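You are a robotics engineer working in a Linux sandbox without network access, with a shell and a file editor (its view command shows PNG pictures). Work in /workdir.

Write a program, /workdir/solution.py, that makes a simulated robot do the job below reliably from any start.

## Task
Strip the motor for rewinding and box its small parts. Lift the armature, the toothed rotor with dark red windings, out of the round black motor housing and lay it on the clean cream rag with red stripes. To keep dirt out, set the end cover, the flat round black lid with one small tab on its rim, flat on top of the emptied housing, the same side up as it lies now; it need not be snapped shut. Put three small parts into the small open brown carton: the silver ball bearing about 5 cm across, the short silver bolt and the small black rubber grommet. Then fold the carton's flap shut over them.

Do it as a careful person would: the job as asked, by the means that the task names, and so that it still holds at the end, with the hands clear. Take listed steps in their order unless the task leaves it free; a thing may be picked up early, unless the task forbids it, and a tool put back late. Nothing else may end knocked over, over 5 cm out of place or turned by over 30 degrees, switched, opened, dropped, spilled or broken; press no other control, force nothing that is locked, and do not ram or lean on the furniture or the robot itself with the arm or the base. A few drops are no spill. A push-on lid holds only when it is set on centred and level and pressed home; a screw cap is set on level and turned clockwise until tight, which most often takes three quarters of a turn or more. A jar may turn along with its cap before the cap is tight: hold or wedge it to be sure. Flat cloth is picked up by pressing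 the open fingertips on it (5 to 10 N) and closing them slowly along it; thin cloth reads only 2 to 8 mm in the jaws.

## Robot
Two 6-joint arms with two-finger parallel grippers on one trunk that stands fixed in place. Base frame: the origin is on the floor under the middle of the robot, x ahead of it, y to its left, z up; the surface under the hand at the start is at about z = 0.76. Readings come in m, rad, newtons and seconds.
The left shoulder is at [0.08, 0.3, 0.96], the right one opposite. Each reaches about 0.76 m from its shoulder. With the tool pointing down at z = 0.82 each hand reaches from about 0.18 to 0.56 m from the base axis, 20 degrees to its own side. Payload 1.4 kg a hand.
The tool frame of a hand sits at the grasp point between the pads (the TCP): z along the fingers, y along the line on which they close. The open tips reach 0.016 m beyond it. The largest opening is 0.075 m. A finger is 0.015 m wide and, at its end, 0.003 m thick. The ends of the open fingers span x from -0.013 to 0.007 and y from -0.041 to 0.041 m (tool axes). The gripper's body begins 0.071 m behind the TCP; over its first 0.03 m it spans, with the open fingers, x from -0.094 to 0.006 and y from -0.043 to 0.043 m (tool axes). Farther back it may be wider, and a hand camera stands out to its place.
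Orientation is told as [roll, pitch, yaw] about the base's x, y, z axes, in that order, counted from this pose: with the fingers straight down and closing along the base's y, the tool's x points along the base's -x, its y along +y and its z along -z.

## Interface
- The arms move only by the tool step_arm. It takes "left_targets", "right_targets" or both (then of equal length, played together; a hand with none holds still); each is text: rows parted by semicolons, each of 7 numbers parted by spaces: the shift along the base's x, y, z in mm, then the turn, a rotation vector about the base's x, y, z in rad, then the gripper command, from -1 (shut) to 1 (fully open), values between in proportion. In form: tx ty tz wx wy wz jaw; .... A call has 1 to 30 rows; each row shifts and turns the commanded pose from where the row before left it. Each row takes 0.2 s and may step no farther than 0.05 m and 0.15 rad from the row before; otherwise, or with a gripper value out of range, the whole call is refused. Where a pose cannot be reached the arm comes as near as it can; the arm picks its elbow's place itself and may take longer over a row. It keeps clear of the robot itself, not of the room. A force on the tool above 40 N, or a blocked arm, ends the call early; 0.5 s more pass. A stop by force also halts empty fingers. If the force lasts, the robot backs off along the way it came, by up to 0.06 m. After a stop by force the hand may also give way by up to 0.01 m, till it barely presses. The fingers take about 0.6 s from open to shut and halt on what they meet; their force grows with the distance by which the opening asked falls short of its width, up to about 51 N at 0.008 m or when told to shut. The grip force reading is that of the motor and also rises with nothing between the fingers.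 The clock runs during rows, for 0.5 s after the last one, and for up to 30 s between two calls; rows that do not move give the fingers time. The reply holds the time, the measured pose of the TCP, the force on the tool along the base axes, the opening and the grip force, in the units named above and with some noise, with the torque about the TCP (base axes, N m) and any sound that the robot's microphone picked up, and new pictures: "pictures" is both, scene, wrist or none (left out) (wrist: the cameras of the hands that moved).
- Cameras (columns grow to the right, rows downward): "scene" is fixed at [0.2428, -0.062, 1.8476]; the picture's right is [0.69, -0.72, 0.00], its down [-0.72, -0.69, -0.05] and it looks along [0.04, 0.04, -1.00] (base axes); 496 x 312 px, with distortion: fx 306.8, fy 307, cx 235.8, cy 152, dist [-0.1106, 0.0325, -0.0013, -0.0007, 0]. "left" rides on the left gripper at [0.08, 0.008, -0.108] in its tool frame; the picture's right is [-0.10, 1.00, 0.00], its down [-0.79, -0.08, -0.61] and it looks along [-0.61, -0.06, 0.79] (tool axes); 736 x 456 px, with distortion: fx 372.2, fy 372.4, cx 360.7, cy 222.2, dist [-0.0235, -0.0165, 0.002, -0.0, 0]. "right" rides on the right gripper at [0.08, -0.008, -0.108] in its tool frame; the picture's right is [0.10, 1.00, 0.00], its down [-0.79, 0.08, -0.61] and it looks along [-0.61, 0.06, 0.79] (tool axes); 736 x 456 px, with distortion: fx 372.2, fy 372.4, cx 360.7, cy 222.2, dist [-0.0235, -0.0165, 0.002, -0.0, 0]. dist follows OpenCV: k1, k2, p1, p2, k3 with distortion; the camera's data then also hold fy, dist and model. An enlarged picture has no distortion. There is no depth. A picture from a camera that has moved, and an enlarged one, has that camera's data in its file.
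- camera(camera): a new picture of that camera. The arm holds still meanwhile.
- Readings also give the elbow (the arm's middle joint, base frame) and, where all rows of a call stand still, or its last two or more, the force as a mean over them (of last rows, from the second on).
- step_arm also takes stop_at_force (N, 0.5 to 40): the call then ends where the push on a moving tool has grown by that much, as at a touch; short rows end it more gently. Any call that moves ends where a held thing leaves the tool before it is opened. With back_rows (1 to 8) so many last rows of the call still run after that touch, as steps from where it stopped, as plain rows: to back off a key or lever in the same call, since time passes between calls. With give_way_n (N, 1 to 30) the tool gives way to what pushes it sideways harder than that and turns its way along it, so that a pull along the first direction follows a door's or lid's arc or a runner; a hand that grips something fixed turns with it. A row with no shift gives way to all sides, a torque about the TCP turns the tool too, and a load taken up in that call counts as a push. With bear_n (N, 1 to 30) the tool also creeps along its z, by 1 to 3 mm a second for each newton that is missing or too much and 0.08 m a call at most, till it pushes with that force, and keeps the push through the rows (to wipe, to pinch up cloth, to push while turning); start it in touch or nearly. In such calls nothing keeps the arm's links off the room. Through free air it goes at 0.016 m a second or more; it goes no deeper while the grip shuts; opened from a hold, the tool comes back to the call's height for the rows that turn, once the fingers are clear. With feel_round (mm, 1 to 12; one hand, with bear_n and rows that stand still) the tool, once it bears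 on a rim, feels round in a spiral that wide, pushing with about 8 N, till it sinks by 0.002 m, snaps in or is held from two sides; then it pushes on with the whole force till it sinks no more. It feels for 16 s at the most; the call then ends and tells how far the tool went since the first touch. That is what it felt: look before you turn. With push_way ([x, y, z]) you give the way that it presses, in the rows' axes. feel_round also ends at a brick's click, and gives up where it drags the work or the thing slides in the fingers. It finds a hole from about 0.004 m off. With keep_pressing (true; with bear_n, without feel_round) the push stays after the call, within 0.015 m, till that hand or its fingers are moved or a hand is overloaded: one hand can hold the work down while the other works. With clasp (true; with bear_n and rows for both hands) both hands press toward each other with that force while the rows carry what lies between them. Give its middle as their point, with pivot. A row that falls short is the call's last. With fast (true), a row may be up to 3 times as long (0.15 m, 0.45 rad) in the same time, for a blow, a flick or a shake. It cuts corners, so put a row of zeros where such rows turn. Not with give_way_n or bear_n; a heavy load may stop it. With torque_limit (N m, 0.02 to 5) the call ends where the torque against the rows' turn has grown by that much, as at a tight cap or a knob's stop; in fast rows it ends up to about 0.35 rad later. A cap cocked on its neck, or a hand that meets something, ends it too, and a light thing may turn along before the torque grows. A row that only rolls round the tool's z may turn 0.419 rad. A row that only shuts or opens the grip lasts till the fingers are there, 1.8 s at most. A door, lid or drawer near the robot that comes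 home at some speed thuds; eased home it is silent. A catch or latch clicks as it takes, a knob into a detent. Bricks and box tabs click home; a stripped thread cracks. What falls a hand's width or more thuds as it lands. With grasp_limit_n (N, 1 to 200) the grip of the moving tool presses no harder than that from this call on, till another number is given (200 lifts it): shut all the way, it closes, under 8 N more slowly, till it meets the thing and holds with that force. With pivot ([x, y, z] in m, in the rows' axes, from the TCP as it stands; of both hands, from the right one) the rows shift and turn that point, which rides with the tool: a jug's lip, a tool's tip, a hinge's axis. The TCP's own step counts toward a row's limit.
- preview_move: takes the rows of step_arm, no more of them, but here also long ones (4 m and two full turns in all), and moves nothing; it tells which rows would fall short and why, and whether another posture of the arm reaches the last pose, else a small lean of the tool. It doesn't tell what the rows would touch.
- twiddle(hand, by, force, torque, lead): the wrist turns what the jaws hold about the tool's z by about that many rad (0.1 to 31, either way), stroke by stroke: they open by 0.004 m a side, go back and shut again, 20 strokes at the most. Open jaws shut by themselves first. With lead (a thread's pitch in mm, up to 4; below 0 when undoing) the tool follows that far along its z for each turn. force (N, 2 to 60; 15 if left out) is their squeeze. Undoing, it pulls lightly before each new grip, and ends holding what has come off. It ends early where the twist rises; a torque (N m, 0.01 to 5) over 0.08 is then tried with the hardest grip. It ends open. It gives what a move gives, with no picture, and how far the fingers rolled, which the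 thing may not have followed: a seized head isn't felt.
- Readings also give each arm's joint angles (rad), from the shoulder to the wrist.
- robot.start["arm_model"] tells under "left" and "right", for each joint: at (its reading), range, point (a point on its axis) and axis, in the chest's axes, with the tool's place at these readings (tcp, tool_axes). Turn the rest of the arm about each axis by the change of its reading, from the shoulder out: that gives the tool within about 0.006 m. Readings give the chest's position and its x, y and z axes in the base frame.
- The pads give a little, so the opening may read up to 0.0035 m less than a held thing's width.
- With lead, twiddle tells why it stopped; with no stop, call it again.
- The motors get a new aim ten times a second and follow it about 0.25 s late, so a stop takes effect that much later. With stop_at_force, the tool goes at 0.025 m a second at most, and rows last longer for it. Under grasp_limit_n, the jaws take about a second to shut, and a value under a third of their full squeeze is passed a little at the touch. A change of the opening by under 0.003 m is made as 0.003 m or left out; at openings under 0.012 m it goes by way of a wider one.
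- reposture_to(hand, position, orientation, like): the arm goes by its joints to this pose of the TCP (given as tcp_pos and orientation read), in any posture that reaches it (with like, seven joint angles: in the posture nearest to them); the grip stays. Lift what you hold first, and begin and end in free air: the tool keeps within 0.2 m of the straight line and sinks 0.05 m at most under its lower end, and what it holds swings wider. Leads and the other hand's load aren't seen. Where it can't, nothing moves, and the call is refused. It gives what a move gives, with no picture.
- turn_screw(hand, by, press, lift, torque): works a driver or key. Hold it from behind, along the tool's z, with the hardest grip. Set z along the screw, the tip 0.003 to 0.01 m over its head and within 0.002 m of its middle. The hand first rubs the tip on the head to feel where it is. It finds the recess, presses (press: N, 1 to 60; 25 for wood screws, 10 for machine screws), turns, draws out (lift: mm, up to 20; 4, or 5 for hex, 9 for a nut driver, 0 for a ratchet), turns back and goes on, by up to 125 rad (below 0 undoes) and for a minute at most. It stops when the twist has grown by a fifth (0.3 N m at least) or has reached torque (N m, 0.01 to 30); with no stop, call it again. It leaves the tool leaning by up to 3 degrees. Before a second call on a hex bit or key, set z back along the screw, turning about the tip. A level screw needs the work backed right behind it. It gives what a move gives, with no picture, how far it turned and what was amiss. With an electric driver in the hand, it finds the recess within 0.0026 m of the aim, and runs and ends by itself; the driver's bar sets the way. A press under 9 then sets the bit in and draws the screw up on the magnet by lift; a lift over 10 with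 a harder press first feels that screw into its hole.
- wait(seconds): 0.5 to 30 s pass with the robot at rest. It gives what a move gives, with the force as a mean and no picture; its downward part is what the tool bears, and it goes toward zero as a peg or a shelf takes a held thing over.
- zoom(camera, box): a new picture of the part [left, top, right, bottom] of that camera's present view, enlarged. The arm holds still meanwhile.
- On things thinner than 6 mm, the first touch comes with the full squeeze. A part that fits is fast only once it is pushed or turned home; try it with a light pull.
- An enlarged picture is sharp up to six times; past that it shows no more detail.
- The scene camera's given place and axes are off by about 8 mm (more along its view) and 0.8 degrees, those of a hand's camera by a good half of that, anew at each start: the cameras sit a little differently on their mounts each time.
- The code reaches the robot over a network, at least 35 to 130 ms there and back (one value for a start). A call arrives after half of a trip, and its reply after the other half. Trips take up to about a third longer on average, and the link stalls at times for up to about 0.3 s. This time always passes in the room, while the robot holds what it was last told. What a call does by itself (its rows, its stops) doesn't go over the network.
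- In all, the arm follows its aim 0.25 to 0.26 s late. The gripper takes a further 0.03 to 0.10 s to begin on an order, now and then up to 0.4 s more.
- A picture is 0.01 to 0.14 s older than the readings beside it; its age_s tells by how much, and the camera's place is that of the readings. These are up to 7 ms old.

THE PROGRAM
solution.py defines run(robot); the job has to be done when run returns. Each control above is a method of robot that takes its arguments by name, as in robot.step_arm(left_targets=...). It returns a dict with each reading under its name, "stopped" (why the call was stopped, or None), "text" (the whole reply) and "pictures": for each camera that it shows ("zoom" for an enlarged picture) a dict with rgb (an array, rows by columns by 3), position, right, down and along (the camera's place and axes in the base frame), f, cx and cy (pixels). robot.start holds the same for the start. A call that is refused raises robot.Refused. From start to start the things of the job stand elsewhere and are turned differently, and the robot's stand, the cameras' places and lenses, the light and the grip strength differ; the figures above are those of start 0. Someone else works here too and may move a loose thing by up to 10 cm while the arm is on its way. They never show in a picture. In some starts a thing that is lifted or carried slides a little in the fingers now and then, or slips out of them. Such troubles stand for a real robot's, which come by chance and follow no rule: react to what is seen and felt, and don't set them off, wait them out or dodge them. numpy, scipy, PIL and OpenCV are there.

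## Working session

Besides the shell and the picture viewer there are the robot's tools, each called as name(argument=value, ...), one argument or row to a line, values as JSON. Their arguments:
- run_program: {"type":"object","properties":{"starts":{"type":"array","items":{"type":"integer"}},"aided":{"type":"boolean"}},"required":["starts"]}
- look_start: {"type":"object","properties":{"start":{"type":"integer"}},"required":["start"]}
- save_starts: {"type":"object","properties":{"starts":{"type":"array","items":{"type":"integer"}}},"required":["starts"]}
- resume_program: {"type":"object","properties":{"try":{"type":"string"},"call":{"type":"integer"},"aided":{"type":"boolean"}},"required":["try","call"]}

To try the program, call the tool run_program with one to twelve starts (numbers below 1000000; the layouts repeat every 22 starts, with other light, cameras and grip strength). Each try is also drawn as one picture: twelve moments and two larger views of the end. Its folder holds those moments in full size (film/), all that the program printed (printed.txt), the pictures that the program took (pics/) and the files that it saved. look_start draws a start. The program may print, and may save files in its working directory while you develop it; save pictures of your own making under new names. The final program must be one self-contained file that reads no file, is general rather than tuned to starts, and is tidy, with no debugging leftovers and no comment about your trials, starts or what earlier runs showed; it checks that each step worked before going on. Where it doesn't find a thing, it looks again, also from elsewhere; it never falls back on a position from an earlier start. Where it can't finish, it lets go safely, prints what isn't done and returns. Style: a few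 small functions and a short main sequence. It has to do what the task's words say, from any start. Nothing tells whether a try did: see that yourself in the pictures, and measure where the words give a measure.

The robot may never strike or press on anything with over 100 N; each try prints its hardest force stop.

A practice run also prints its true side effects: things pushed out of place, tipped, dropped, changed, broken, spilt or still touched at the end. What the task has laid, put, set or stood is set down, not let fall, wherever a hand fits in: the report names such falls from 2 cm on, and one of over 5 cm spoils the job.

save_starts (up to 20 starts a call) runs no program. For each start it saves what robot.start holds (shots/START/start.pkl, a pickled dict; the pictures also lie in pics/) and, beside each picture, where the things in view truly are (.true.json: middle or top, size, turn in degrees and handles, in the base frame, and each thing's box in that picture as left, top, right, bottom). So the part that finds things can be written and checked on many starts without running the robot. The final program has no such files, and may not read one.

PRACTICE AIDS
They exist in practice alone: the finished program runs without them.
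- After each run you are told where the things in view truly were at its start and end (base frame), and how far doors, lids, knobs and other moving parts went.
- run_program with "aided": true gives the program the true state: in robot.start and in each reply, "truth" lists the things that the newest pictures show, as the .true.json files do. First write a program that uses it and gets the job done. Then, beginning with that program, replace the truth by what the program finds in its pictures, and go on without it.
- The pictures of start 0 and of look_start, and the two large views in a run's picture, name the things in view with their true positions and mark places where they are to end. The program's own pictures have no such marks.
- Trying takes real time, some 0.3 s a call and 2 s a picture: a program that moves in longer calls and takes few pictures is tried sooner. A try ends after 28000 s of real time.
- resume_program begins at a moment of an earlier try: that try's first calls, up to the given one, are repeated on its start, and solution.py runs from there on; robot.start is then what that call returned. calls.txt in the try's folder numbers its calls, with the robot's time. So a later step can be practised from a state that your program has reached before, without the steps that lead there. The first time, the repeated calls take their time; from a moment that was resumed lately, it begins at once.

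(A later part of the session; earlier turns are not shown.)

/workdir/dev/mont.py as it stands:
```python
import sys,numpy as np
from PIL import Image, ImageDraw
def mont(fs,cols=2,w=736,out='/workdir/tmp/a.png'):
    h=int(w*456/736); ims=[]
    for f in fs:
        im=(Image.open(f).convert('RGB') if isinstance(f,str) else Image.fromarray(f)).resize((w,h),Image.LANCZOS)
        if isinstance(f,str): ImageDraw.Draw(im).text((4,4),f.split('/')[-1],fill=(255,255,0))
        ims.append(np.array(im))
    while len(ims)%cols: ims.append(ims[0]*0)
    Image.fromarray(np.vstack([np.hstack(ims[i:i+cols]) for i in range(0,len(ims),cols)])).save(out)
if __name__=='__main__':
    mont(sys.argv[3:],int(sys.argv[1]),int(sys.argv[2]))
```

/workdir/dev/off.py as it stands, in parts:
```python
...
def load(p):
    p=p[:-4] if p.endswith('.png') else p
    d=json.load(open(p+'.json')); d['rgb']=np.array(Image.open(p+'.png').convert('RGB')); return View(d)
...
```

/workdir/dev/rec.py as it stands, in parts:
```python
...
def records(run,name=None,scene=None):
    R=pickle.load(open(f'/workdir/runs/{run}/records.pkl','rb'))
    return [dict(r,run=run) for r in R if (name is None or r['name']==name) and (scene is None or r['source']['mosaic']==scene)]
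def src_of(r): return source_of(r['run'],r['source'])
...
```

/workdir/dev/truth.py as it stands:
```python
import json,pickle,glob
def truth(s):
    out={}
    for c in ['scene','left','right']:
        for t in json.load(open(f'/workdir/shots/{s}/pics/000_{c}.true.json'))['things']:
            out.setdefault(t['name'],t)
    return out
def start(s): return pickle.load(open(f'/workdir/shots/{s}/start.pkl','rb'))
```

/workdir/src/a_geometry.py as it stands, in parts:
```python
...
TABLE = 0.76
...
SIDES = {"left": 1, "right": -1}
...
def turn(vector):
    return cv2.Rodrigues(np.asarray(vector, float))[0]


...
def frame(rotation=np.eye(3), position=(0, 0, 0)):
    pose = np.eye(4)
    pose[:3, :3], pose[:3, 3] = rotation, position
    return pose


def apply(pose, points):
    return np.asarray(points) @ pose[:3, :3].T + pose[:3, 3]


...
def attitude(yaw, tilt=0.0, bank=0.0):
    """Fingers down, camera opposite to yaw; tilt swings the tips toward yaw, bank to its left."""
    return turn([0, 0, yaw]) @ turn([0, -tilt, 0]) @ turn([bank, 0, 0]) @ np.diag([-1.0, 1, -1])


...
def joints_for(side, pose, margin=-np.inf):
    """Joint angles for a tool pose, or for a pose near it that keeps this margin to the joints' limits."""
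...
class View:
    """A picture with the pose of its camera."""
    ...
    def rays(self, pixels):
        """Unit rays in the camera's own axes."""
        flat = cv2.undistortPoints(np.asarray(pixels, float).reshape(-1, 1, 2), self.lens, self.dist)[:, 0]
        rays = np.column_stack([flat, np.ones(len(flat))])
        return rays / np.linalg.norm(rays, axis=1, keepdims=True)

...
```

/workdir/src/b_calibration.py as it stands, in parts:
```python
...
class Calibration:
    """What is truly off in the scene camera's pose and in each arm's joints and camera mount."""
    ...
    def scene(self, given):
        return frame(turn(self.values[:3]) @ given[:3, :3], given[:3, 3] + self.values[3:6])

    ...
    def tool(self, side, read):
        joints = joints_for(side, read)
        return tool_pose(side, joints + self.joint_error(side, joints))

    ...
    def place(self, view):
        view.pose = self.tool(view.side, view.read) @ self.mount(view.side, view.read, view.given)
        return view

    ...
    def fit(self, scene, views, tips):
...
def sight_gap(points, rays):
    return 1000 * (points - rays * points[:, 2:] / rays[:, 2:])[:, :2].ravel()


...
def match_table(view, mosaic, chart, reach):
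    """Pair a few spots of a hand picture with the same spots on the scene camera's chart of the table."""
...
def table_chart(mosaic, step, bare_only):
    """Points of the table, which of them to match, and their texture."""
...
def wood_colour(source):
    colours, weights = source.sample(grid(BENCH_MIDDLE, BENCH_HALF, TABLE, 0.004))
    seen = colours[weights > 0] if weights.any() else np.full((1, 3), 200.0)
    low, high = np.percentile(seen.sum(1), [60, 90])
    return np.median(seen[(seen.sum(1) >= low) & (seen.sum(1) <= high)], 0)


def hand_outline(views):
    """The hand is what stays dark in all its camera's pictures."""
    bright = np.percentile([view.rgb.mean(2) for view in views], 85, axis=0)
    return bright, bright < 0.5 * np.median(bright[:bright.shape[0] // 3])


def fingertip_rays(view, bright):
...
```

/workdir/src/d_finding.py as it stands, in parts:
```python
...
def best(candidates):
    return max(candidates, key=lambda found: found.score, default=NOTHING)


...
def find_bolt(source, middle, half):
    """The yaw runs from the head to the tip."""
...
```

View /workdir/tmp/a.png

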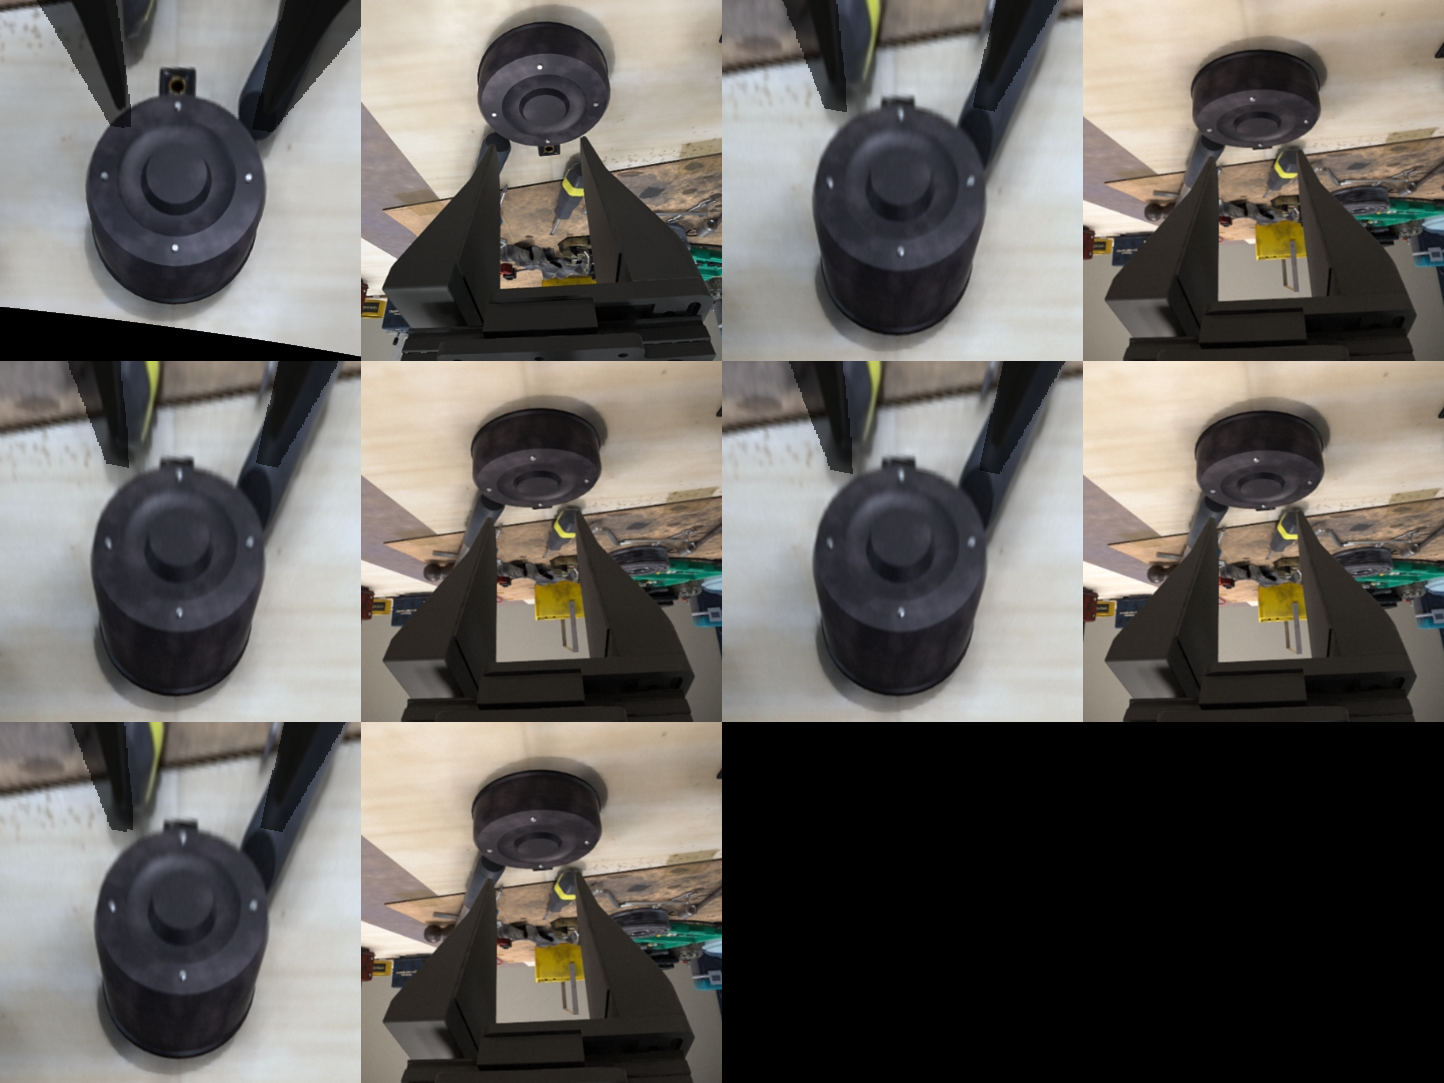

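```bash
cd /workdir && cat > dev/calchk.py <<'EOF'
exec(open('/workdir/dev/rec.py').read())
from truth import start
def setup(run):
    s=int(run.split('start')[1]); st=start(s)
    ck=pickle.load(open(f'/workdir/runs/{run}/ck_0.pkl','rb'))
    cal=Calibration(st['pictures']['scene']); cal.values=ck['cal']['values']; cal.wood=ck['cal']['wood']
    nominal={}
    for side in SIDES:
        read=frame(Rotation.from_euler("xyz",st[side+'_orientation']).as_matrix()@attitude(0),st[side+'_tcp_pos'])
        nominal[side]=np.linalg.inv(read)@View(st['pictures'][side]).given
    m=src_of(records(run,scene=True)[0]); V=[]
    for f in sorted(glob.glob(f'/workdir/runs/{run}/pics/*_left.png')+glob.glob(f'/workdir/runs/{run}/pics/*_right.png'))[2:]:
        v=load(f); v.side=f.split('_')[-1][:-4]; v.read=v.given@np.linalg.inv(nominal[v.side]); v.name=f.split('/')[-1][:-4]; cal.place(v); V.append(v)
    tips={}
    for side in SIDES:
        own=[v for v in V if v.side==side]; n=9
        bright,outline=hand_outline(own[:n]); tips[side]=own[0],fingertip_rays(own[0],bright)
        for v in own[:n]: v.free=1-cv2.dilate(outline.astype(np.uint8),np.ones((5,5))); v.cal=True
        for v in own[n:]: v.cal=False; v.free=1-cv2.dilate((v.rgb.mean(2)<60).astype(np.uint8),np.ones((7,7)))
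    return cal,m,V,tips
def pnp(cal,v):
    eye=cal.scene(cal.whole.given); rays=v.scene_rays@eye[:3,:3].T; spots=eye[:3,3]+rays*(TABLE-eye[2,3])/rays[:,2:]
    P=cal.place(v).pose; T=cal.tool(v.side,v.read); M=np.linalg.inv(T)@P
    f=lambda x:sight_gap(apply(np.linalg.inv(frame(turn(x[3:])@T[:3,:3],T[:3,3]+x[:3])@M),spots),v.own_rays)
    r=least_squares(f,np.zeros(6)); return r.x,np.abs(f(np.zeros(6))).mean(),np.abs(r.fun).mean()
if __name__=='__main__':
  for run in sys.argv[1:]:
    cal,m,V,tips=setup(run); chart=table_chart(m,0.001,True)
    ok=[v for v in V if match_table(v,m,chart,0.012)]
    print(run,len(V),len(ok),[v.name for v in V if v not in ok])
    A=[pnp(cal,v) for v in ok]; print(cal.values[6:].reshape(6,6)*1000)
    print('refit',cal.fit(cal.whole.given,ok,tips)); print(cal.values[6:].reshape(6,6)*1000)
    for v,a in zip(ok,A):
        b=pnp(cal,v); print(v.name,int(v.cal),joints_for(v.side,v.read),'d',(a[0][:3]*1000).round(1),np.degrees(a[0][3:]).round(1),'%.1f %.1f'%a[1:],'| refit',(b[0][:3]*1000).round(1),'%.1f'%b[1])
EOF
python3 dev/calchk.py 024_start0 024_start1
```

```text
024_start0 34 34 []
[[-20.25 -17.29   9.08  16.38  -1.07  19.85]
 [ -0.     7.96   7.66   6.38  -0.03   0.  ]
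 [  1.64   8.94  -0.74  -1.86  -0.93  -2.95]
 [ -6.94 -10.7    1.34  72.5  -34.38 -77.41]
 [ -0.    12.9    5.59  20.3    2.94  -0.  ]
 [  9.55   5.4   -2.12   3.06   5.64   3.31]]
refit 0.7593862721204727
[[-25.32 -18.54  14.77  13.38   0.3   16.23]
 [ -0.    12.94   5.42   1.96  -5.92   0.  ]
 [  0.52   6.48  -1.68  -1.44  -1.05  -3.44]
 [-11.77   8.22 -17.04  84.38 -27.5  -73.06]
 [  0.     6.5    8.09  12.66 -18.3   -0.  ]
 [ 14.09  -1.06 -15.99   4.21   5.01   5.09]]
028_left 1 [ 0.3   0.28  1.63  1.24 -0.   -0.  ] d [-2.4  1.3 -0.5] [-0.2 -0.7  0.1] 0.7 0.2 | refit [-2.5  1.7  0.2] 0.8
031_left 1 [-0.06  0.54  1.24  1.32 -0.09  1.14] d [-3.   1.6  1. ] [ 0.  -0.7  0.2] 0.7 0.1 | refit [-3.7  1.9  1.1] 0.7
034_left 1 [-0.77  0.46  1.37  1.27 -0.1   1.13] d [-0.6  0.  -1.1] [ 0.  -0.2  0.1] 0.4 0.1 | refit [ 0.1  0.1 -1.1] 0.6
036_left 1 [-0.81  0.08  1.85  0.92  0.06 -0.2 ] d [-2.4 -0.9 -0.7] [ 0.1 -0.6  0.2] 0.5 0.1 | refit [-1.1 -0.7 -0.8] 0.6
039_left 1 [-0.6   0.74  0.94  1.06  0.    0.  ] d [-2.2 -1.5 -2.3] [-0.1 -0.8 -0. ] 0.6 0.0 | refit [-1.3 -0.4 -1.7] 0.4
041_left 1 [-0.3   0.16  1.76  1.21 -0.   -0.01] d [-2.5  0.  -1.1] [-0.2 -0.8 -0.1] 0.8 0.1 | refit [-1.8  0.1 -1.1] 1.0
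044_left 1 [-0.37  0.33  1.54  1.22  0.19 -1.26] d [-1.5 -1.  -0.1] [ 0.3 -0.3  0.1] 0.5 0.0 | refit [-0.8  0.1  0.2] 0.6
046_left 1 [-0.15  0.65  1.07  1.36  0.08 -0.85] d [-0.  -0.5 -1. ] [ 0.1  0.1 -0.1] 0.6 0.3 | refit [ 0.   0.7 -0.3] 0.4
049_left 1 [-0.03 -0.02  1.96  0.9  -0.17  0.49] d [-2.2  0.8 -1.1] [-0.3 -0.6 -0.1] 0.5 0.1 | refit [-2.3  0.4 -1.2] 0.8
053_right 1 [-0.3   0.28  1.62  1.24 -0.    0.  ] d [-3.1 -1.6 -0.9] [ 0.4 -0.8 -0. ] 0.7 0.2 | refit [-3.8 -0.6 -0.8] 0.8
056_right 1 [ 0.06  0.55  1.24  1.32  0.09 -1.13] d [-1.  -3.3 -1.2] [ 0.8 -0.4 -0.1] 0.9 0.1 | refit [-1.9 -0.8 -0.1] 0.6
058_right 1 [ 0.77  0.46  1.36  1.28  0.1  -1.13] d [ 0.5 -0.4 -3.5] [ 0.2 -0.  -0.1] 1.3 0.0 | refit [-1.3  0.1 -2.3] 1.3
061_right 1 [ 0.81  0.08  1.85  0.92 -0.06  0.19] d [-1.4  0.4 -3.1] [-0.1 -0.8 -0. ] 1.0 0.1 | refit [-2.6 -1.  -2.1] 1.3
063_right 1 [ 0.6   0.73  0.96  1.05 -0.01  0.  ] d [-4.3  2.  -2.6] [ 0.1 -1.2  0.1] 1.3 0.1 | refit [-6.3  2.3 -0.3] 1.8
066_right 1 [ 0.3   0.17  1.76  1.22  0.   -0.01] d [-1.5  1.7 -0.7] [ 0.1 -0.4  0. ] 1.5 0.1 | refit [-2.3  1.6 -0.6] 1.0
068_right 1 [ 0.37  0.34  1.53  1.22 -0.19  1.26] d [-1.3  1.6 -1.4] [-0.5 -0.4 -0.2] 0.5 0.0 | refit [-2.6  0.5 -0.2] 1.7
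071_right 1 [ 0.15  0.67  1.04  1.37 -0.08  0.85] d [-2.   1.  -0.4] [-0.3 -0.4  0. ] 0.4 0.0 | refit [-3.   1.1  1.1] 0.9
073_right 1 [ 0.02 -0.02  1.96  0.9   0.17 -0.49] d [-2.8  0.5 -3.3] [ 0.1 -1.  -0. ] 0.7 0.2 | refit [-4.6  1.8 -3.2] 1.3
080_left 0 [-0.11  0.46  1.6   1.07 -0.   -1.2 ] d [-2.3 -1.3 -0. ] [ 0.2 -0.4 -0.2] 0.7 0.1 | refit [-1.9 -0.4  0.4] 0.4
084_left 0 [-0.07  0.53  1.65  0.94 -0.   -1.16] d [-2.  -2.  -0.8] [ 0.3 -0.4 -0. ] 1.1 0.1 | refit [-1.5 -1.1 -0.3] 0.6
123_left 0 [-0.64  0.58  1.54  0.72  0.2  -0.62] d [-3.1 -1.8 -1.6] [ 0.1 -0.7 -0.2] 2.2 0.0 | refit [-1.6 -0.7 -0.7] 0.9
161_right 0 [ 1.01  0.86  1.15  0.61  0.4  -0.59] d [ 4.7  0.8 -7.7] [ 0.8  1.1 -0.1] 4.2 0.3 | refit [ 1.3  0.7 -4.3] 0.6
164_right 0 [ 1.09  0.99  1.06  0.55  0.36 -0.5 ] d [ 8.3 -0.1 -7.9] [ 1.1  2.6 -0.6] 6.1 0.3 | refit [ 5.1 -0.3 -4.3] 2.7
174_right 0 [0.38 0.11 1.86 0.96 0.2  0.3 ] d [-1.7  3.  -0.2] [-0.6 -0.3 -0.1] 0.8 0.1 | refit [-3.5  2.8  0.2] 1.0
209_right 0 [ 1.02  0.75  1.27  0.73  0.22 -0.45] d [ 1.5  1.6 -3.6] [-0.9 -1.3 -0.2] 3.0 0.1 | refit [-1.1  1.3 -0.6] 1.1
230_right 0 [ 1.01  0.75  1.28  0.73  0.22 -0.46] d [ 1.8  1.  -3.2] [ 0.1 -0.7  0. ] 2.1 0.0 | refit [-0.8  0.8 -0.3] 0.5
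251_right 0 [ 1.06  0.96  0.86  1.06  0.13 -0.43] d [-1.4  0.7 -3.4] [-0.3 -0.8 -0. ] 1.2 0.3 | refit [-3.3  1.1 -0.4] 1.1
273_right 0 [ 1.    0.79  1.21  0.79  0.27 -0.64] d [ 2.2  1.  -3.6] [ 0.1 -0.7  0.1] 2.8 0.0 | refit [-0.6  1.  -0.6] 0.5
276_right 0 [ 1.05  0.95  1.08  0.77  0.27 -0.67] d [ 6.  -0.9 -4.3] [ 0.   0.  -0.3] 5.3 0.2 | refit [ 3.2 -0.6 -1. ] 2.4
297_right 0 [ 1.06  0.96  0.87  1.05  0.13 -0.43] d [-0.5  0.8 -3.3] [-0.2 -0.6  0. ] 1.2 0.0 | refit [-2.4  1.2 -0.3] 0.8
301_right 0 [ 1.09  1.19  0.6   1.09  0.14 -0.5 ] d [-8.9 -2.1 -5.9] [0.6 0.6 0.3] 6.3 0.2 | refit [-10.7  -1.   -2.6] 5.8
322_right 0 [ 1.02  0.75  1.28  0.72  0.21 -0.45] d [ 1.4  1.1 -3. ] [-0.2 -0.8 -0. ] 2.2 0.2 | refit [-1.1  0.8 -0. ] 0.6
343_right 0 [ 1.06  0.96  0.86  1.06  0.13 -0.44] d [-0.2  0.9 -2.2] [-0.5 -0.3  0. ] 1.1 0.1 | refit [-2.1  1.3  0.8] 1.0
364_right 0 [ 1.06  0.96  0.85  1.06  0.13 -0.43] d [-0.4  1.  -3.4] [-0.3 -0.5  0.1] 1.3 0.1 | refit [-2.2  1.5 -0.4] 1.0
024_start1 39 39 []
[[  5.14 -10.27   4.73  10.77 -40.28  59.75]
 [ -0.    10.15   3.75   6.84   5.52   0.  ]
 [  1.51   8.8   -4.02   6.04   0.34  -3.41]
 [  3.35  -8.55   0.52  27.71 -13.65 -38.63]
 [ -0.    12.4    3.56  13.56   2.11  -0.  ]
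 [  5.8   -3.18  -1.72  -5.61  -1.3    5.76]]
refit 0.5085505686917291
[[  1.37 -12.86   8.88  10.24 -38.34  59.99]
 [  0.    12.33   0.47   7.51  -8.62   0.  ]
 [  1.55   6.07  -5.73   6.39   0.34  -3.09]
 [  1.54  -3.53  -0.46  28.28 -13.34 -41.93]
 [ -0.    10.34   5.57  13.71 -10.79   0.  ]
 [  5.48 -11.25   0.22  -4.28  -1.36   5.67]]
034_left 1 [ 0.3   0.29  1.62  1.24 -0.01  0.  ] d [-2.9  2.7  0.1] [-0.5 -0.7 -0.1] 0.7 0.2 | refit [-2.8  2.3  0.5] 0.8
036_left 1 [-0.06  0.54  1.24  1.32 -0.09  1.13] d [-2.3  1.4 -0.7] [-0.3 -0.6  0.1] 0.5 0.1 | refit [-1.9  1.6 -0.5] 0.5
039_left 1 [-0.77  0.45  1.38  1.27 -0.09  1.12] d [ 0.9 -0.8 -2.2] [ 0.2 -0.2 -0.1] 1.0 0.1 | refit [ 1.3 -1.5 -2.1] 1.1
042_left 1 [-0.81  0.08  1.85  0.92  0.06 -0.2 ] d [-0.9  1.4 -0.2] [-0.1 -0.3 -0.1] 0.6 0.2 | refit [-0.3  0.6  0.2] 0.4
044_left 1 [-0.6   0.73  0.96  1.05 -0.   -0.  ] d [-1.3 -0.5 -2.7] [-0.4 -0.8 -0.3] 0.5 0.1 | refit [-0.6 -0.6 -2.4] 0.4
047_left 1 [-0.3   0.16  1.76  1.21  0.    0.  ] d [-1.3  1.1 -0.6] [-0.3 -0.5 -0.2] 0.5 0.1 | refit [-0.9  0.4  0.1] 0.7
049_left 1 [-0.37  0.34  1.53  1.22  0.19 -1.26] d [-2.8  0.3 -0.1] [-0.  -0.5 -0. ] 0.6 0.2 | refit [-2.1  0.3 -0.1] 0.6
052_left 1 [-0.15  0.66  1.06  1.35  0.08 -0.85] d [-3.1 -0.3  0.5] [-0.  -0.6 -0.2] 0.4 0.2 | refit [-2.7 -0.1  0.7] 0.4
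055_left 1 [-0.02 -0.02  1.96  0.9  -0.17  0.5 ] d [-1.4  0.8 -1.1] [-0.2 -0.5 -0.2] 0.6 0.1 | refit [-1.4  0.1 -0.4] 1.0
059_right 1 [-0.29  0.29  1.62  1.24  0.01  0.01] d [-1.5 -1.2  0.2] [ 0.3 -0.4 -0.1] 0.5 0.1 | refit [-1.1 -1.4 -0. ] 0.5
062_right 1 [ 0.06  0.54  1.24  1.33  0.09 -1.14] d [-1.9 -2.  -1.2] [ 0.5 -0.5 -0.1] 0.4 0.1 | refit [-2.4 -1.4 -0.7] 0.6
064_right 1 [ 0.76  0.46  1.36  1.28  0.1  -1.13] d [-0.7 -0.  -3.2] [ 0.3 -0.2 -0.1] 0.7 0.1 | refit [-1.9  0.1 -2.6] 0.7
067_right 1 [ 0.81  0.08  1.85  0.92 -0.06  0.19] d [-0.9  2.2 -1.5] [-0.3 -0.3 -0.2] 0.4 0.1 | refit [-0.8  2.2 -0.9] 0.4
069_right 1 [ 0.6   0.73  0.95  1.05 -0.   -0.  ] d [-3.3  1.3 -0.2] [-0.1 -0.8 -0.1] 0.6 0.2 | refit [-3.5  1.7  0.9] 0.9
072_right 1 [ 0.31  0.16  1.77  1.21 -0.    0.01] d [-0.7  0.8  0.7] [ 0.1 -0.1  0.1] 1.0 0.1 | refit [-0.7  0.6  0.7] 0.7
074_right 1 [ 0.37  0.34  1.53  1.22 -0.19  1.27] d [-0.9  0.6 -0.6] [-0.2 -0.2 -0.2] 0.4 0.1 | refit [-0.5 -0.6  0.2] 0.4
077_right 1 [ 0.15  0.67  1.03  1.37 -0.08  0.85] d [-1.8  0.4  0.3] [-0.1 -0.4  0.1] 0.4 0.2 | refit [-1.5 -0.3  1.1] 0.4
079_right 1 [ 0.02 -0.03  1.95  0.9   0.17 -0.5 ] d [-1.5 -0.5  0.2] [ 0.1 -0.3  0.2] 0.5 0.1 | refit [-1.3  0.1  0.4] 0.7
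087_left 0 [-0.36  0.63  1.32  1.17  0.04  1.68] d [-1.1 -1.   0.8] [ 0.3 -0.3 -0.1] 0.5 0.3 | refit [-0.6 -0.6  0.8] 0.4
090_left 0 [-0.4   0.66  1.45  1.02  0.04  1.64] d [-1.6 -0.1  0.2] [ 0.  -0.3  0. ] 0.7 0.2 | refit [-1.   0.2  0.2] 0.3
132_left 0 [-0.75  0.64  1.55  0.46  0.43 -0.71] d [-2.6 -0.7 -0.8] [ 0.  -0.6 -0.5] 1.9 0.0 | refit [-1.2 -0.1 -0.5] 0.7
156_left 0 [-0.75  0.64  1.55  0.47  0.43 -0.71] d [-1.1 -1.  -2. ] [-0.1 -0.8 -0.5] 1.9 0.1 | refit [ 0.3 -0.5 -1.8] 0.5
180_left 0 [-0.75  0.65  1.54  0.48  0.43 -0.71] d [-2.2 -0.5 -1.2] [-0.  -0.7 -0.5] 1.8 0.1 | refit [-0.8 -0.  -0.9] 0.6
204_left 0 [-0.75  0.64  1.54  0.47  0.43 -0.71] d [-0.5  1.5 -1.6] [-0.1 -0.7 -0.4] 0.6 0.0 | refit [ 0.9  2.  -1.3] 1.5
245_right 0 [ 1.03  0.75  1.29  0.69  0.15 -0.3 ] d [ 0.8  1.  -3. ] [-0.1 -0.6  0.2] 1.0 0.0 | refit [-0.3  1.9 -1.6] 0.6
248_right 0 [ 1.03  0.98  1.04  0.72  0.15 -0.31] d [ 2.6 -0.9 -3.2] [-0.1 -1.5 -0.1] 3.4 0.4 | refit [ 1.6  0.2 -1.8] 2.2
259_right 0 [ 0.7   0.1   1.87  0.88  0.09 -0.98] d [-0.2 -0.3 -0.5] [0.2 0.1 0.4] 1.9 0.1 | refit [-1.1  0.1 -0.1] 1.5
303_right 0 [0.79 1.06 0.67 1.36 0.01 1.18] d [-0.2 -0.3 -0.6] [-0.2 -0.4 -0.1] 1.0 0.1 | refit [-0.2 -0.3  0.6] 0.3
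306_right 0 [0.76 1.15 0.71 1.25 0.01 1.15] d [-0.3  0.1 -1.2] [-0.5 -0.2 -0.1] 0.9 0.1 | refit [-0.1  0.2 -0.3] 0.4
330_right 0 [0.79 1.06 0.67 1.36 0.01 1.18] d [ 0.1 -0.6 -1.2] [-0.4 -0.4 -0.1] 1.3 0.1 | refit [ 0.2 -0.6 -0.2] 0.5
333_right 0 [0.76 1.14 0.71 1.25 0.01 1.15] d [-0.6 -1.  -2. ] [-0.4 -0.7  0.1] 1.2 0.0 | refit [-0.4 -0.9 -1. ] 0.4
356_right 0 [ 0.89  0.89  0.99  1.16 -0.18  1.27] d [-0.7  2.  -2.5] [-0.4 -0.5 -0.2] 0.7 0.1 | refit [-0.2  1.8 -1.3] 0.7
359_right 0 [ 0.84  0.97  1.03  1.04 -0.18  1.23] d [-0.4 -0.7 -2.2] [-0.3 -0.6  0.1] 0.5 0.1 | refit [ 0.1 -0.7 -1. ] 0.3
369_right 0 [ 0.6   0.14  1.79  1.05  0.29 -1.1 ] d [-0.4  0.4 -2.2] [-0.1 -0.3  0.2] 0.6 0.0 | refit [-1.6  1.1 -1.6] 0.6
408_right 0 [0.71 0.85 1.05 1.21 0.01 0.75] d [-1.1  1.5 -0.9] [-0.3 -0.3 -0. ] 0.5 0.1 | refit [-1.   1.6 -0.1] 0.7
411_right 0 [0.69 0.93 1.09 1.08 0.01 0.73] d [-1.1  0.5 -0.5] [-0.2 -0.5  0. ] 0.9 0.2 | refit [-0.9  0.8  0.3] 0.6
435_right 0 [ 0.61  0.97  0.83  1.23  0.19 -1.09] d [-0.2 -0.2 -1.3] [ 0.1 -0.4 -0.1] 1.1 0.0 | refit [-1.2  0.5 -0.2] 0.7
438_right 0 [ 0.65  1.05  0.85  1.11  0.19 -1.04] d [ 0.7 -1.6 -1.1] [ 0.3 -0.4 -0.1] 1.5 0.2 | refit [-0.2 -0.8  0. ] 0.9
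448_right 0 [ 0.76  0.3   1.62  1.19  0.01 -0.96] d [ 0.4 -0.3 -1.7] [0.2 0.1 0. ] 0.3 0.1 | refit [-0.6 -0.3 -1.3] 0.5
```

```bash
cd /workdir && cat runs/024_start0/pics/301_right.json; echo; cat runs/024_start0/pics/276_right.json | tr -d '\n ' | tail -c 200; echo; sed -n 264,270p runs/024_start0/calls.txt; cat > solution.py <<'EOF'
import numpy as np
def run(robot):
    def show(r): print(r['clock'], r['right_tcp_pos'], r['right_orientation'], r['right_joint angles'], r['right_force'], [p.get('age_s') for p in r['pictures'].values()])
    show(robot.start)
    for k in range(5):
        show(robot.camera(camera='right'))
    for k in range(3):
        show(robot.step_arm(right_targets='0 0 0 0 0 0 -0.25333', pictures='wrist'))
EOF
```

```text
{"position": [0.3198, 0.0737, 0.8984], "right": [-0.9909, -0.132, -0.027], "down": [-0.0988, 0.575, 0.8122], "along": [-0.0917, 0.8074, -0.5828], "f": 372.2, "cx": 360.7, "cy": 222.2, "fy": 372.4, "dist": [-0.0235, -0.0165, 0.002, -0.0, 0], "model": "radial", "age_s": 0.034}
0.9597,-0.2765,-0.0498],"down":[-0.1699,0.4302,0.8866],"along":[-0.2237,0.8594,-0.4599],"f":372.2,"cx":360.7,"cy":222.2,"fy":372.4,"dist":[-0.0235,-0.0165,0.002,-0.0,0],"model":"radial","age_s":0.028}
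264 378.9 s step_arm
265 381.0 s step_arm
266 381.7 s step_arm
267 383.4 s step_arm
268 384.5 s step_arm
269 385.3 s step_arm
270 387.8 s step_arm
```

resume_program(
  try="024_start0",
  call=268,
)

```text
start 0: the program crashed; ended at 385 s after 1 calls; force stops 0; side effects: none; picture: runs/025_start0/film.png
truly, at the start (base frame, m): motor armature middle [0.43, 0.23, 0.797], turned -90.0 degrees; clean cream rag middle [0.373, 0.438, 0.761], its own corners [[0.266, 0.535, 0.761], [0.275, 0.338, 0.761], [0.473, 0.345, 0.762], [0.465, 0.542, 0.761]], 100% lying open; motor end cover middle [0.471, 0.05, 0.774], turned -90.0 degrees; motor housing middle [0.43, 0.224, 0.783], turned -90.0 degrees; old bearing middle [0.323, 0.235, 0.767], turned 167.0 degrees; small open carton middle [0.336, -0.17, 0.817], turned 10.0 degrees; rubber grommet middle [0.238, 0.114, 0.771], turned -132.0 degrees; short bolt middle [0.324, 0.165, 0.764], turned -77.0 degrees; carton flap middle [0.325, -0.104, 0.881], turned to 11.7 degrees (shut 180.0, open 0.0); air-con compressor middle [0.622, 0.345, 0.833], turned -90.0 degrees; small pry bar middle [0.675, 0.291, 0.767], turned 4.0 degrees; grey screwdriver middle [0.648, 0.061, 0.776], turned -13.0 degrees; extension bar middle [0.648, 0.101, 0.768], turned -22.0 degrees; small spanner middle [0.71, 0.238, 0.765], turned -30.0 degrees; small hex key middle [0.715, 0.215, 0.766], turned -92.0 degrees; medium hex key middle [0.679, 0.151, 0.766], turned -160.0 degrees
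truly, at the end (base frame, m): motor armature middle [0.367, 0.436, 0.793], turned -90.0 degrees; clean cream rag middle [0.373, 0.438, 0.761], its own corners [[0.266, 0.535, 0.761], [0.275, 0.338, 0.761], [0.473, 0.345, 0.762], [0.465, 0.542, 0.761]], 100% lying open; motor end cover middle [0.436, 0.225, 0.82], turned -120.0 degrees; motor housing middle [0.429, 0.225, 0.783], turned -90.0 degrees; old bearing middle [0.317, -0.161, 0.771], turned 70.0 degrees; small open carton middle [0.335, -0.163, 0.817], turned 7.0 degrees; rubber grommet middle [0.238, 0.114, 0.771], turned -132.0 degrees; short bolt middle [0.324, 0.165, 0.764], turned -77.0 degrees; carton flap middle [0.327, -0.097, 0.881], turned to 11.8 degrees (shut 180.0, open 0.0); grey screwdriver middle [0.648, 0.061, 0.776], turned -13.0 degrees; extension bar middle [0.648, 0.101, 0.768], turned -22.0 degrees; compressor pulley seat middle [0.604, 0.347, 0.863], turned to 0.0 degrees (shut 0.0, open 360.0); air-con compressor middle [0.622, 0.345, 0.833], turned -90.0 degrees; medium hex key middle [0.679, 0.151, 0.766], turned -160.0 degrees; small pry bar middle [0.675, 0.291, 0.767], turned 4.0 degrees; small hex key middle [0.715, 0.215, 0.766], turned -92.0 degrees
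truly, parts that move: carton flap turns from 180 (shut) to 0 (open) degrees: 11.7 at the start, 11.7 to 11.8 on the way, 11.8 at the end; vice jaw slides from 0 (shut) to 80 (open) mm: -0 at the start, -0 to -0 on the way, -0 at the end; vice screw bar turns from 0 (shut) to 200 (open) degrees: -0 at the start, -0 to -0 on the way, -0 at the end; compressor pulley seat turns from 0 (shut) to 360 (open) degrees: 0 at the start, 0 to 0 on the way, 0 at the end
384.5 [0.3076, 0.1805, 0.8174] [0.0, -0.29, 1.611] [1.091, 1.192, 0.0, 0.606, 1.091, 1.428, -0.503] [-3.1, -7.7, 1.1] []
Traceback (most recent call last):
  File "solution.py", line 6, in run
    show(robot.camera(camera='right'))
    ~~~~^^^^^^^^^^^^^^^^^^^^^^^^^^^^^^
  File "solution.py", line 3, in show
    def show(r): print(r['clock'], r['right_tcp_pos'], r['right_orientation'], r['right_joint angles'], r['right_force'], [p.get('age_s') for p in r['pictures'].values()])
                       ~^^^^^^^^^
KeyError: 'clock'
```

```bash
cd /workdir && cat > solution.py <<'EOF'
import numpy as np
def run(robot):
    def show(r): print(r.get('clock'), r.get('right_tcp_pos'), r.get('right_orientation'), r.get('right_joint angles'), r.get('right_force'), [(p.get('age_s'),p['position']) for p in r['pictures'].values()])
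    show(robot.start)
    for k in range(3):
        show(robot.camera(camera='right'))
    for k in range(2):
        show(robot.step_arm(right_targets='0 0 0 0 0 0 -0.25333', pictures='wrist'))
    for d in (6,6,-6,-6,-6,-6,6,6,6,6):
        show(robot.step_arm(right_targets='%d %.2f 0 0 0 0 -0.25333;0 0 0 0 0 0 -0.25333'%(d,-d*0.52), pictures='wrist'))
EOF
```

```text
(no output)
```

resume_program(
  try="024_start0",
  call=268,
)

```text
start 0: the program ran to its end; ended at 396 s after 15 calls; force stops 0; side effects: none; picture: runs/026_start0/film.png
truly, at the start (base frame, m): motor armature middle [0.43, 0.23, 0.797], turned -90.0 degrees; clean cream rag middle [0.373, 0.438, 0.761], its own corners [[0.266, 0.535, 0.761], [0.275, 0.338, 0.761], [0.473, 0.345, 0.762], [0.465, 0.542, 0.761]], 100% lying open; motor end cover middle [0.471, 0.05, 0.774], turned -90.0 degrees; motor housing middle [0.43, 0.224, 0.783], turned -90.0 degrees; old bearing middle [0.323, 0.235, 0.767], turned 167.0 degrees; small open carton middle [0.336, -0.17, 0.817], turned 10.0 degrees; rubber grommet middle [0.238, 0.114, 0.771], turned -132.0 degrees; short bolt middle [0.324, 0.165, 0.764], turned -77.0 degrees; carton flap middle [0.325, -0.104, 0.881], turned to 11.7 degrees (shut 180.0, open 0.0); air-con compressor middle [0.622, 0.345, 0.833], turned -90.0 degrees; small pry bar middle [0.675, 0.291, 0.767], turned 4.0 degrees; grey screwdriver middle [0.648, 0.061, 0.776], turned -13.0 degrees; extension bar middle [0.648, 0.101, 0.768], turned -22.0 degrees; small spanner middle [0.71, 0.238, 0.765], turned -30.0 degrees; small hex key middle [0.715, 0.215, 0.766], turned -92.0 degrees; medium hex key middle [0.679, 0.151, 0.766], turned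 -160.0 degrees
truly, at the end (base frame, m): motor armature middle [0.367, 0.436, 0.793], turned -90.0 degrees; clean cream rag middle [0.373, 0.438, 0.761], its own corners [[0.266, 0.535, 0.761], [0.275, 0.338, 0.761], [0.473, 0.345, 0.762], [0.465, 0.542, 0.761]], 100% lying open; motor end cover middle [0.436, 0.225, 0.82], turned -120.0 degrees; motor housing middle [0.429, 0.225, 0.783], turned -90.0 degrees; old bearing middle [0.317, -0.161, 0.771], turned 70.0 degrees; small open carton middle [0.335, -0.163, 0.817], turned 7.0 degrees; rubber grommet middle [0.238, 0.114, 0.771], turned -132.0 degrees; short bolt middle [0.324, 0.165, 0.764], turned -77.0 degrees; carton flap middle [0.327, -0.097, 0.881], turned to 11.8 degrees (shut 180.0, open 0.0); grey screwdriver middle [0.648, 0.061, 0.776], turned -13.0 degrees; extension bar middle [0.648, 0.101, 0.768], turned -22.0 degrees; compressor pulley seat middle [0.604, 0.347, 0.863], turned to 0.0 degrees (shut 0.0, open 360.0); air-con compressor middle [0.622, 0.345, 0.833], turned -90.0 degrees; medium hex key middle [0.679, 0.151, 0.766], turned -160.0 degrees; small pry bar middle [0.675, 0.291, 0.767], turned 4.0 degrees; small hex key middle [0.715, 0.215, 0.766], turned -92.0 degrees
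truly, parts that move: carton flap turns from 180 (shut) to 0 (open) degrees: 11.7 at the start, 11.7 to 11.8 on the way, 11.8 at the end; compressor pulley seat turns from 0 (shut) to 360 (open) degrees: 0 at the start, 0 to 0 on the way, 0 at the end
384.5 [0.3076, 0.1805, 0.8174] [0.0, -0.29, 1.611] [1.091, 1.192, 0.0, 0.606, 1.091, 1.428, -0.503] [-3.1, -7.7, 1.1] []
None None None None None [(0.022, array([0.3197, 0.0736, 0.8984]))]
None None None None None [(0.045, array([0.3197, 0.0736, 0.8984]))]
None None None None None [(0.026, array([0.3197, 0.0736, 0.8984]))]
385.6 [0.3076, 0.1806, 0.8174] [0.0, -0.29, 1.611] [1.091, 1.192, 0.0, 0.606, 1.091, 1.428, -0.503] [-4.1, -6.8, 0.5] [(0.052, array([0.3197, 0.0736, 0.8984]))]
386.4 [0.3076, 0.1806, 0.8174] [0.0, -0.29, 1.611] [1.091, 1.192, 0.0, 0.606, 1.091, 1.428, -0.503] [-4.2, -6.1, -0.1] [(0.021, array([0.3196, 0.0736, 0.8984]))]
387.4 [0.3118, 0.1807, 0.8162] [-0.002, -0.293, 1.609] [1.084, 1.203, 0.0, 0.588, 1.094, 1.428, -0.508] [-2.8, -4.5, -0.3] [(0.048, array([0.3234, 0.0734, 0.897 ]))]
388.3 [0.3179, 0.1782, 0.816] [-0.005, -0.293, 1.607] [1.072, 1.208, 0.0, 0.581, 1.096, 1.426, -0.517] [-3.2, -5.9, -0.5] [(0.041, array([0.3294, 0.0707, 0.8964]))]
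389.3 [0.3153, 0.1795, 0.8161] [-0.003, -0.293, 1.609] [1.077, 1.208, 0.0, 0.581, 1.096, 1.426, -0.513] [-3.3, -6.5, 0.4] [(0.034, array([0.3269, 0.0723, 0.8967]))]
390.3 [0.3083, 0.1828, 0.8146] [0.0, -0.293, 1.611] [1.091, 1.208, 0.0, 0.586, 1.091, 1.428, -0.503] [-1.6, -1.4, 0.5] [(0.038, array([0.3202, 0.0755, 0.8952]))]
391.3 [0.302, 0.1859, 0.8145] [0.002, -0.293, 1.611] [1.103, 1.208, 0.0, 0.586, 1.091, 1.428, -0.49] [-1.3, -3.8, 0.1] [(0.031, array([0.3141, 0.0788, 0.8954]))]
392.3 [0.2953, 0.1892, 0.8133] [0.005, -0.293, 1.611] [1.115, 1.208, 0.0, 0.592, 1.084, 1.428, -0.478] [-1.7, -3.0, 0.7] [(0.024, array([0.308 , 0.0817, 0.8937]))]
393.3 [0.2986, 0.1876, 0.8134] [0.004, -0.293, 1.609] [1.11, 1.208, 0.0, 0.592, 1.084, 1.428, -0.483] [-1.8, -3.1, -1.0] [(0.051, array([0.311 , 0.0804, 0.8938]))]
394.3 [0.3044, 0.1838, 0.8118] [0.004, -0.291, 1.608] [1.098, 1.206, 0.0, 0.599, 1.084, 1.428, -0.492] [1.9, 3.3, 0.6] [(0.044, array([0.3165, 0.0767, 0.8927]))]
395.3 [0.3109, 0.1799, 0.811] [0.002, -0.288, 1.606] [1.084, 1.208, 0.0, 0.6, 1.084, 1.426, -0.504] [0.4, 0.6, 0.3] [(0.047, array([0.3229, 0.0729, 0.8924]))]
396.3 [0.3169, 0.1774, 0.8135] [-0.002, -0.29, 1.607] [1.073, 1.208, 0.0, 0.59, 1.093, 1.426, -0.517] [-0.4, -0.8, 0.0] [(0.041, array([0.3285, 0.0702, 0.8945]))]
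```

```bash
cd /workdir && cat > tmp/t5.py <<'EOF'
exec(open('/workdir/dev/calchk.py').read().split("if __name__")[0])
cal,m,V,tips=setup('024_start0'); chart=table_chart(m,0.001,True)
v0=[v for v in V if v.side=='right'][0]; nominal=np.linalg.inv(v0.read)@v0.given
for f in sorted(glob.glob('/workdir/runs/026_start0/pics/*_right.png')):
    v=load(f); v.side='right'; v.read=v.given@np.linalg.inv(nominal); cal.place(v); v.free=1-cv2.dilate((v.rgb.mean(2)<60).astype(np.uint8),np.ones((7,7))); v.wood=wood_colour(v)
    b=best(find_bolt(v,np.array([0.315,0.163,TABLE]),0.02))
    print(f[-14:],joints_for('right',v.read).round(3).tolist(),(b.place*1000).round(1),match_table(v,m,chart,0.016) and (pnp(cal,v)[0][:3]*1000).round(1))
EOF
python3 tmp/t5.py; python3 dev/mont.py 2 640 runs/024_start0/pics/297_right.png runs/024_start0/pics/301_right.png runs/024_start0/pics/273_right.png runs/024_start0/pics/276_right.png; ls runs/026_start0/film
```

```text
/305_right.png [1.09, 1.19, 0.607, 1.091, 0.144, -0.502] [320.7 166.1 760. ] [-9.3 -2.  -4.8]
/306_right.png [1.09, 1.19, 0.607, 1.091, 0.144, -0.502] [320.8 166.  760. ] [-8.6 -2.  -4.5]
/307_right.png [1.09, 1.19, 0.607, 1.091, 0.144, -0.502] [320.7 165.8 760. ] [-8.7 -1.7 -4.6]
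/308_right.png [1.09, 1.19, 0.607, 1.091, 0.144, -0.502] [320.8 165.8 760. ] [-10.1  -3.   -5.8]
/309_right.png [1.09, 1.189, 0.608, 1.09, 0.144, -0.502] [320.7 165.9 760. ] [-7.9 -1.  -5.3]
/310_right.png [1.084, 1.201, 0.59, 1.094, 0.144, -0.506] [323.9 164.3 760. ] [-13.6  -0.4  -4.7]
/311_right.png [1.071, 1.206, 0.583, 1.096, 0.145, -0.517] [324.4 164.5 760. ] [-12.6   0.9  -5.1]
/312_right.png [1.077, 1.207, 0.58, 1.097, 0.144, -0.513] [322.2 165.9 760. ] [-10.3  -1.3  -4.9]
/313_right.png [1.091, 1.203, 0.592, 1.089, 0.144, -0.501] [321.  166.1 760. ] [-8.4 -2.3 -5. ]
/314_right.png [1.103, 1.206, 0.585, 1.092, 0.144, -0.489] [321.4 166.3 760. ] [-9.2 -1.9 -5.1]
/315_right.png [1.116, 1.204, 0.597, 1.082, 0.143, -0.477] [320.9 165.8 760. ] [-9.1 -1.7 -5.1]
/316_right.png [1.109, 1.206, 0.592, 1.085, 0.144, -0.482] [323.9 164.4 760. ] [-12.5   0.4  -5.4]
/317_right.png [1.097, 1.205, 0.6, 1.083, 0.144, -0.491] [323.4 165.1 760. ] [-12.4  -1.4  -5.5]
/318_right.png [1.083, 1.205, 0.601, 1.084, 0.145, -0.504] [323.3 165.4 760. ] [-11.1  -1.3  -6.1]
/319_right.png [1.072, 1.204, 0.595, 1.09, 0.145, -0.516] [324.  164.8 760. ] [-12.2   1.4  -5.4]
00_383s.png
01_383s.png
02_383s.png
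03_383s.png
04_383s.png
05_383s.png
06_396s.png
07_396s.png
08_396s.png
09_396s.png
10_396s.png
11_396s.png
```

View /workdir/tmp/a.png

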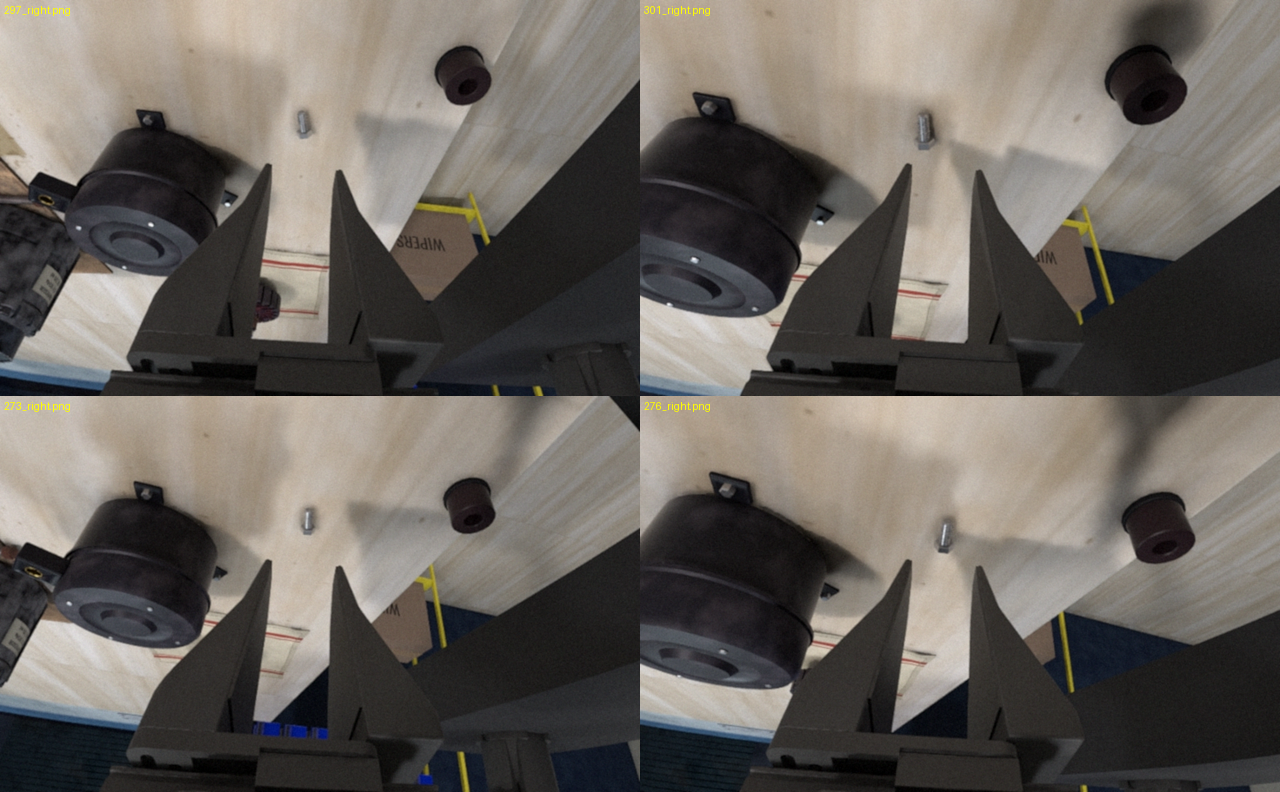

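```bash
cd /workdir && cat > solution.py <<'EOF'
import numpy as np
def run(robot):
    def go(d,w=(0,0,0)):
        r=robot.step_arm(right_targets='%f %f %f %f %f %f -0.25333;0 0 0 0 0 0 -0.25333'%(*d,*w), pictures='wrist')
        print(r['right_joint angles'])
    for k in range(7): go((0,-2,10))
    for k in range(7): go((0,2,-10))
    for k in range(4): go((0,-10,0))
    for s in (1,1,-1,-1,-1,-1,1,1): go((0,0,0),(0.046*s,0.089*s,0))
EOF
```

```text
(no output)
```

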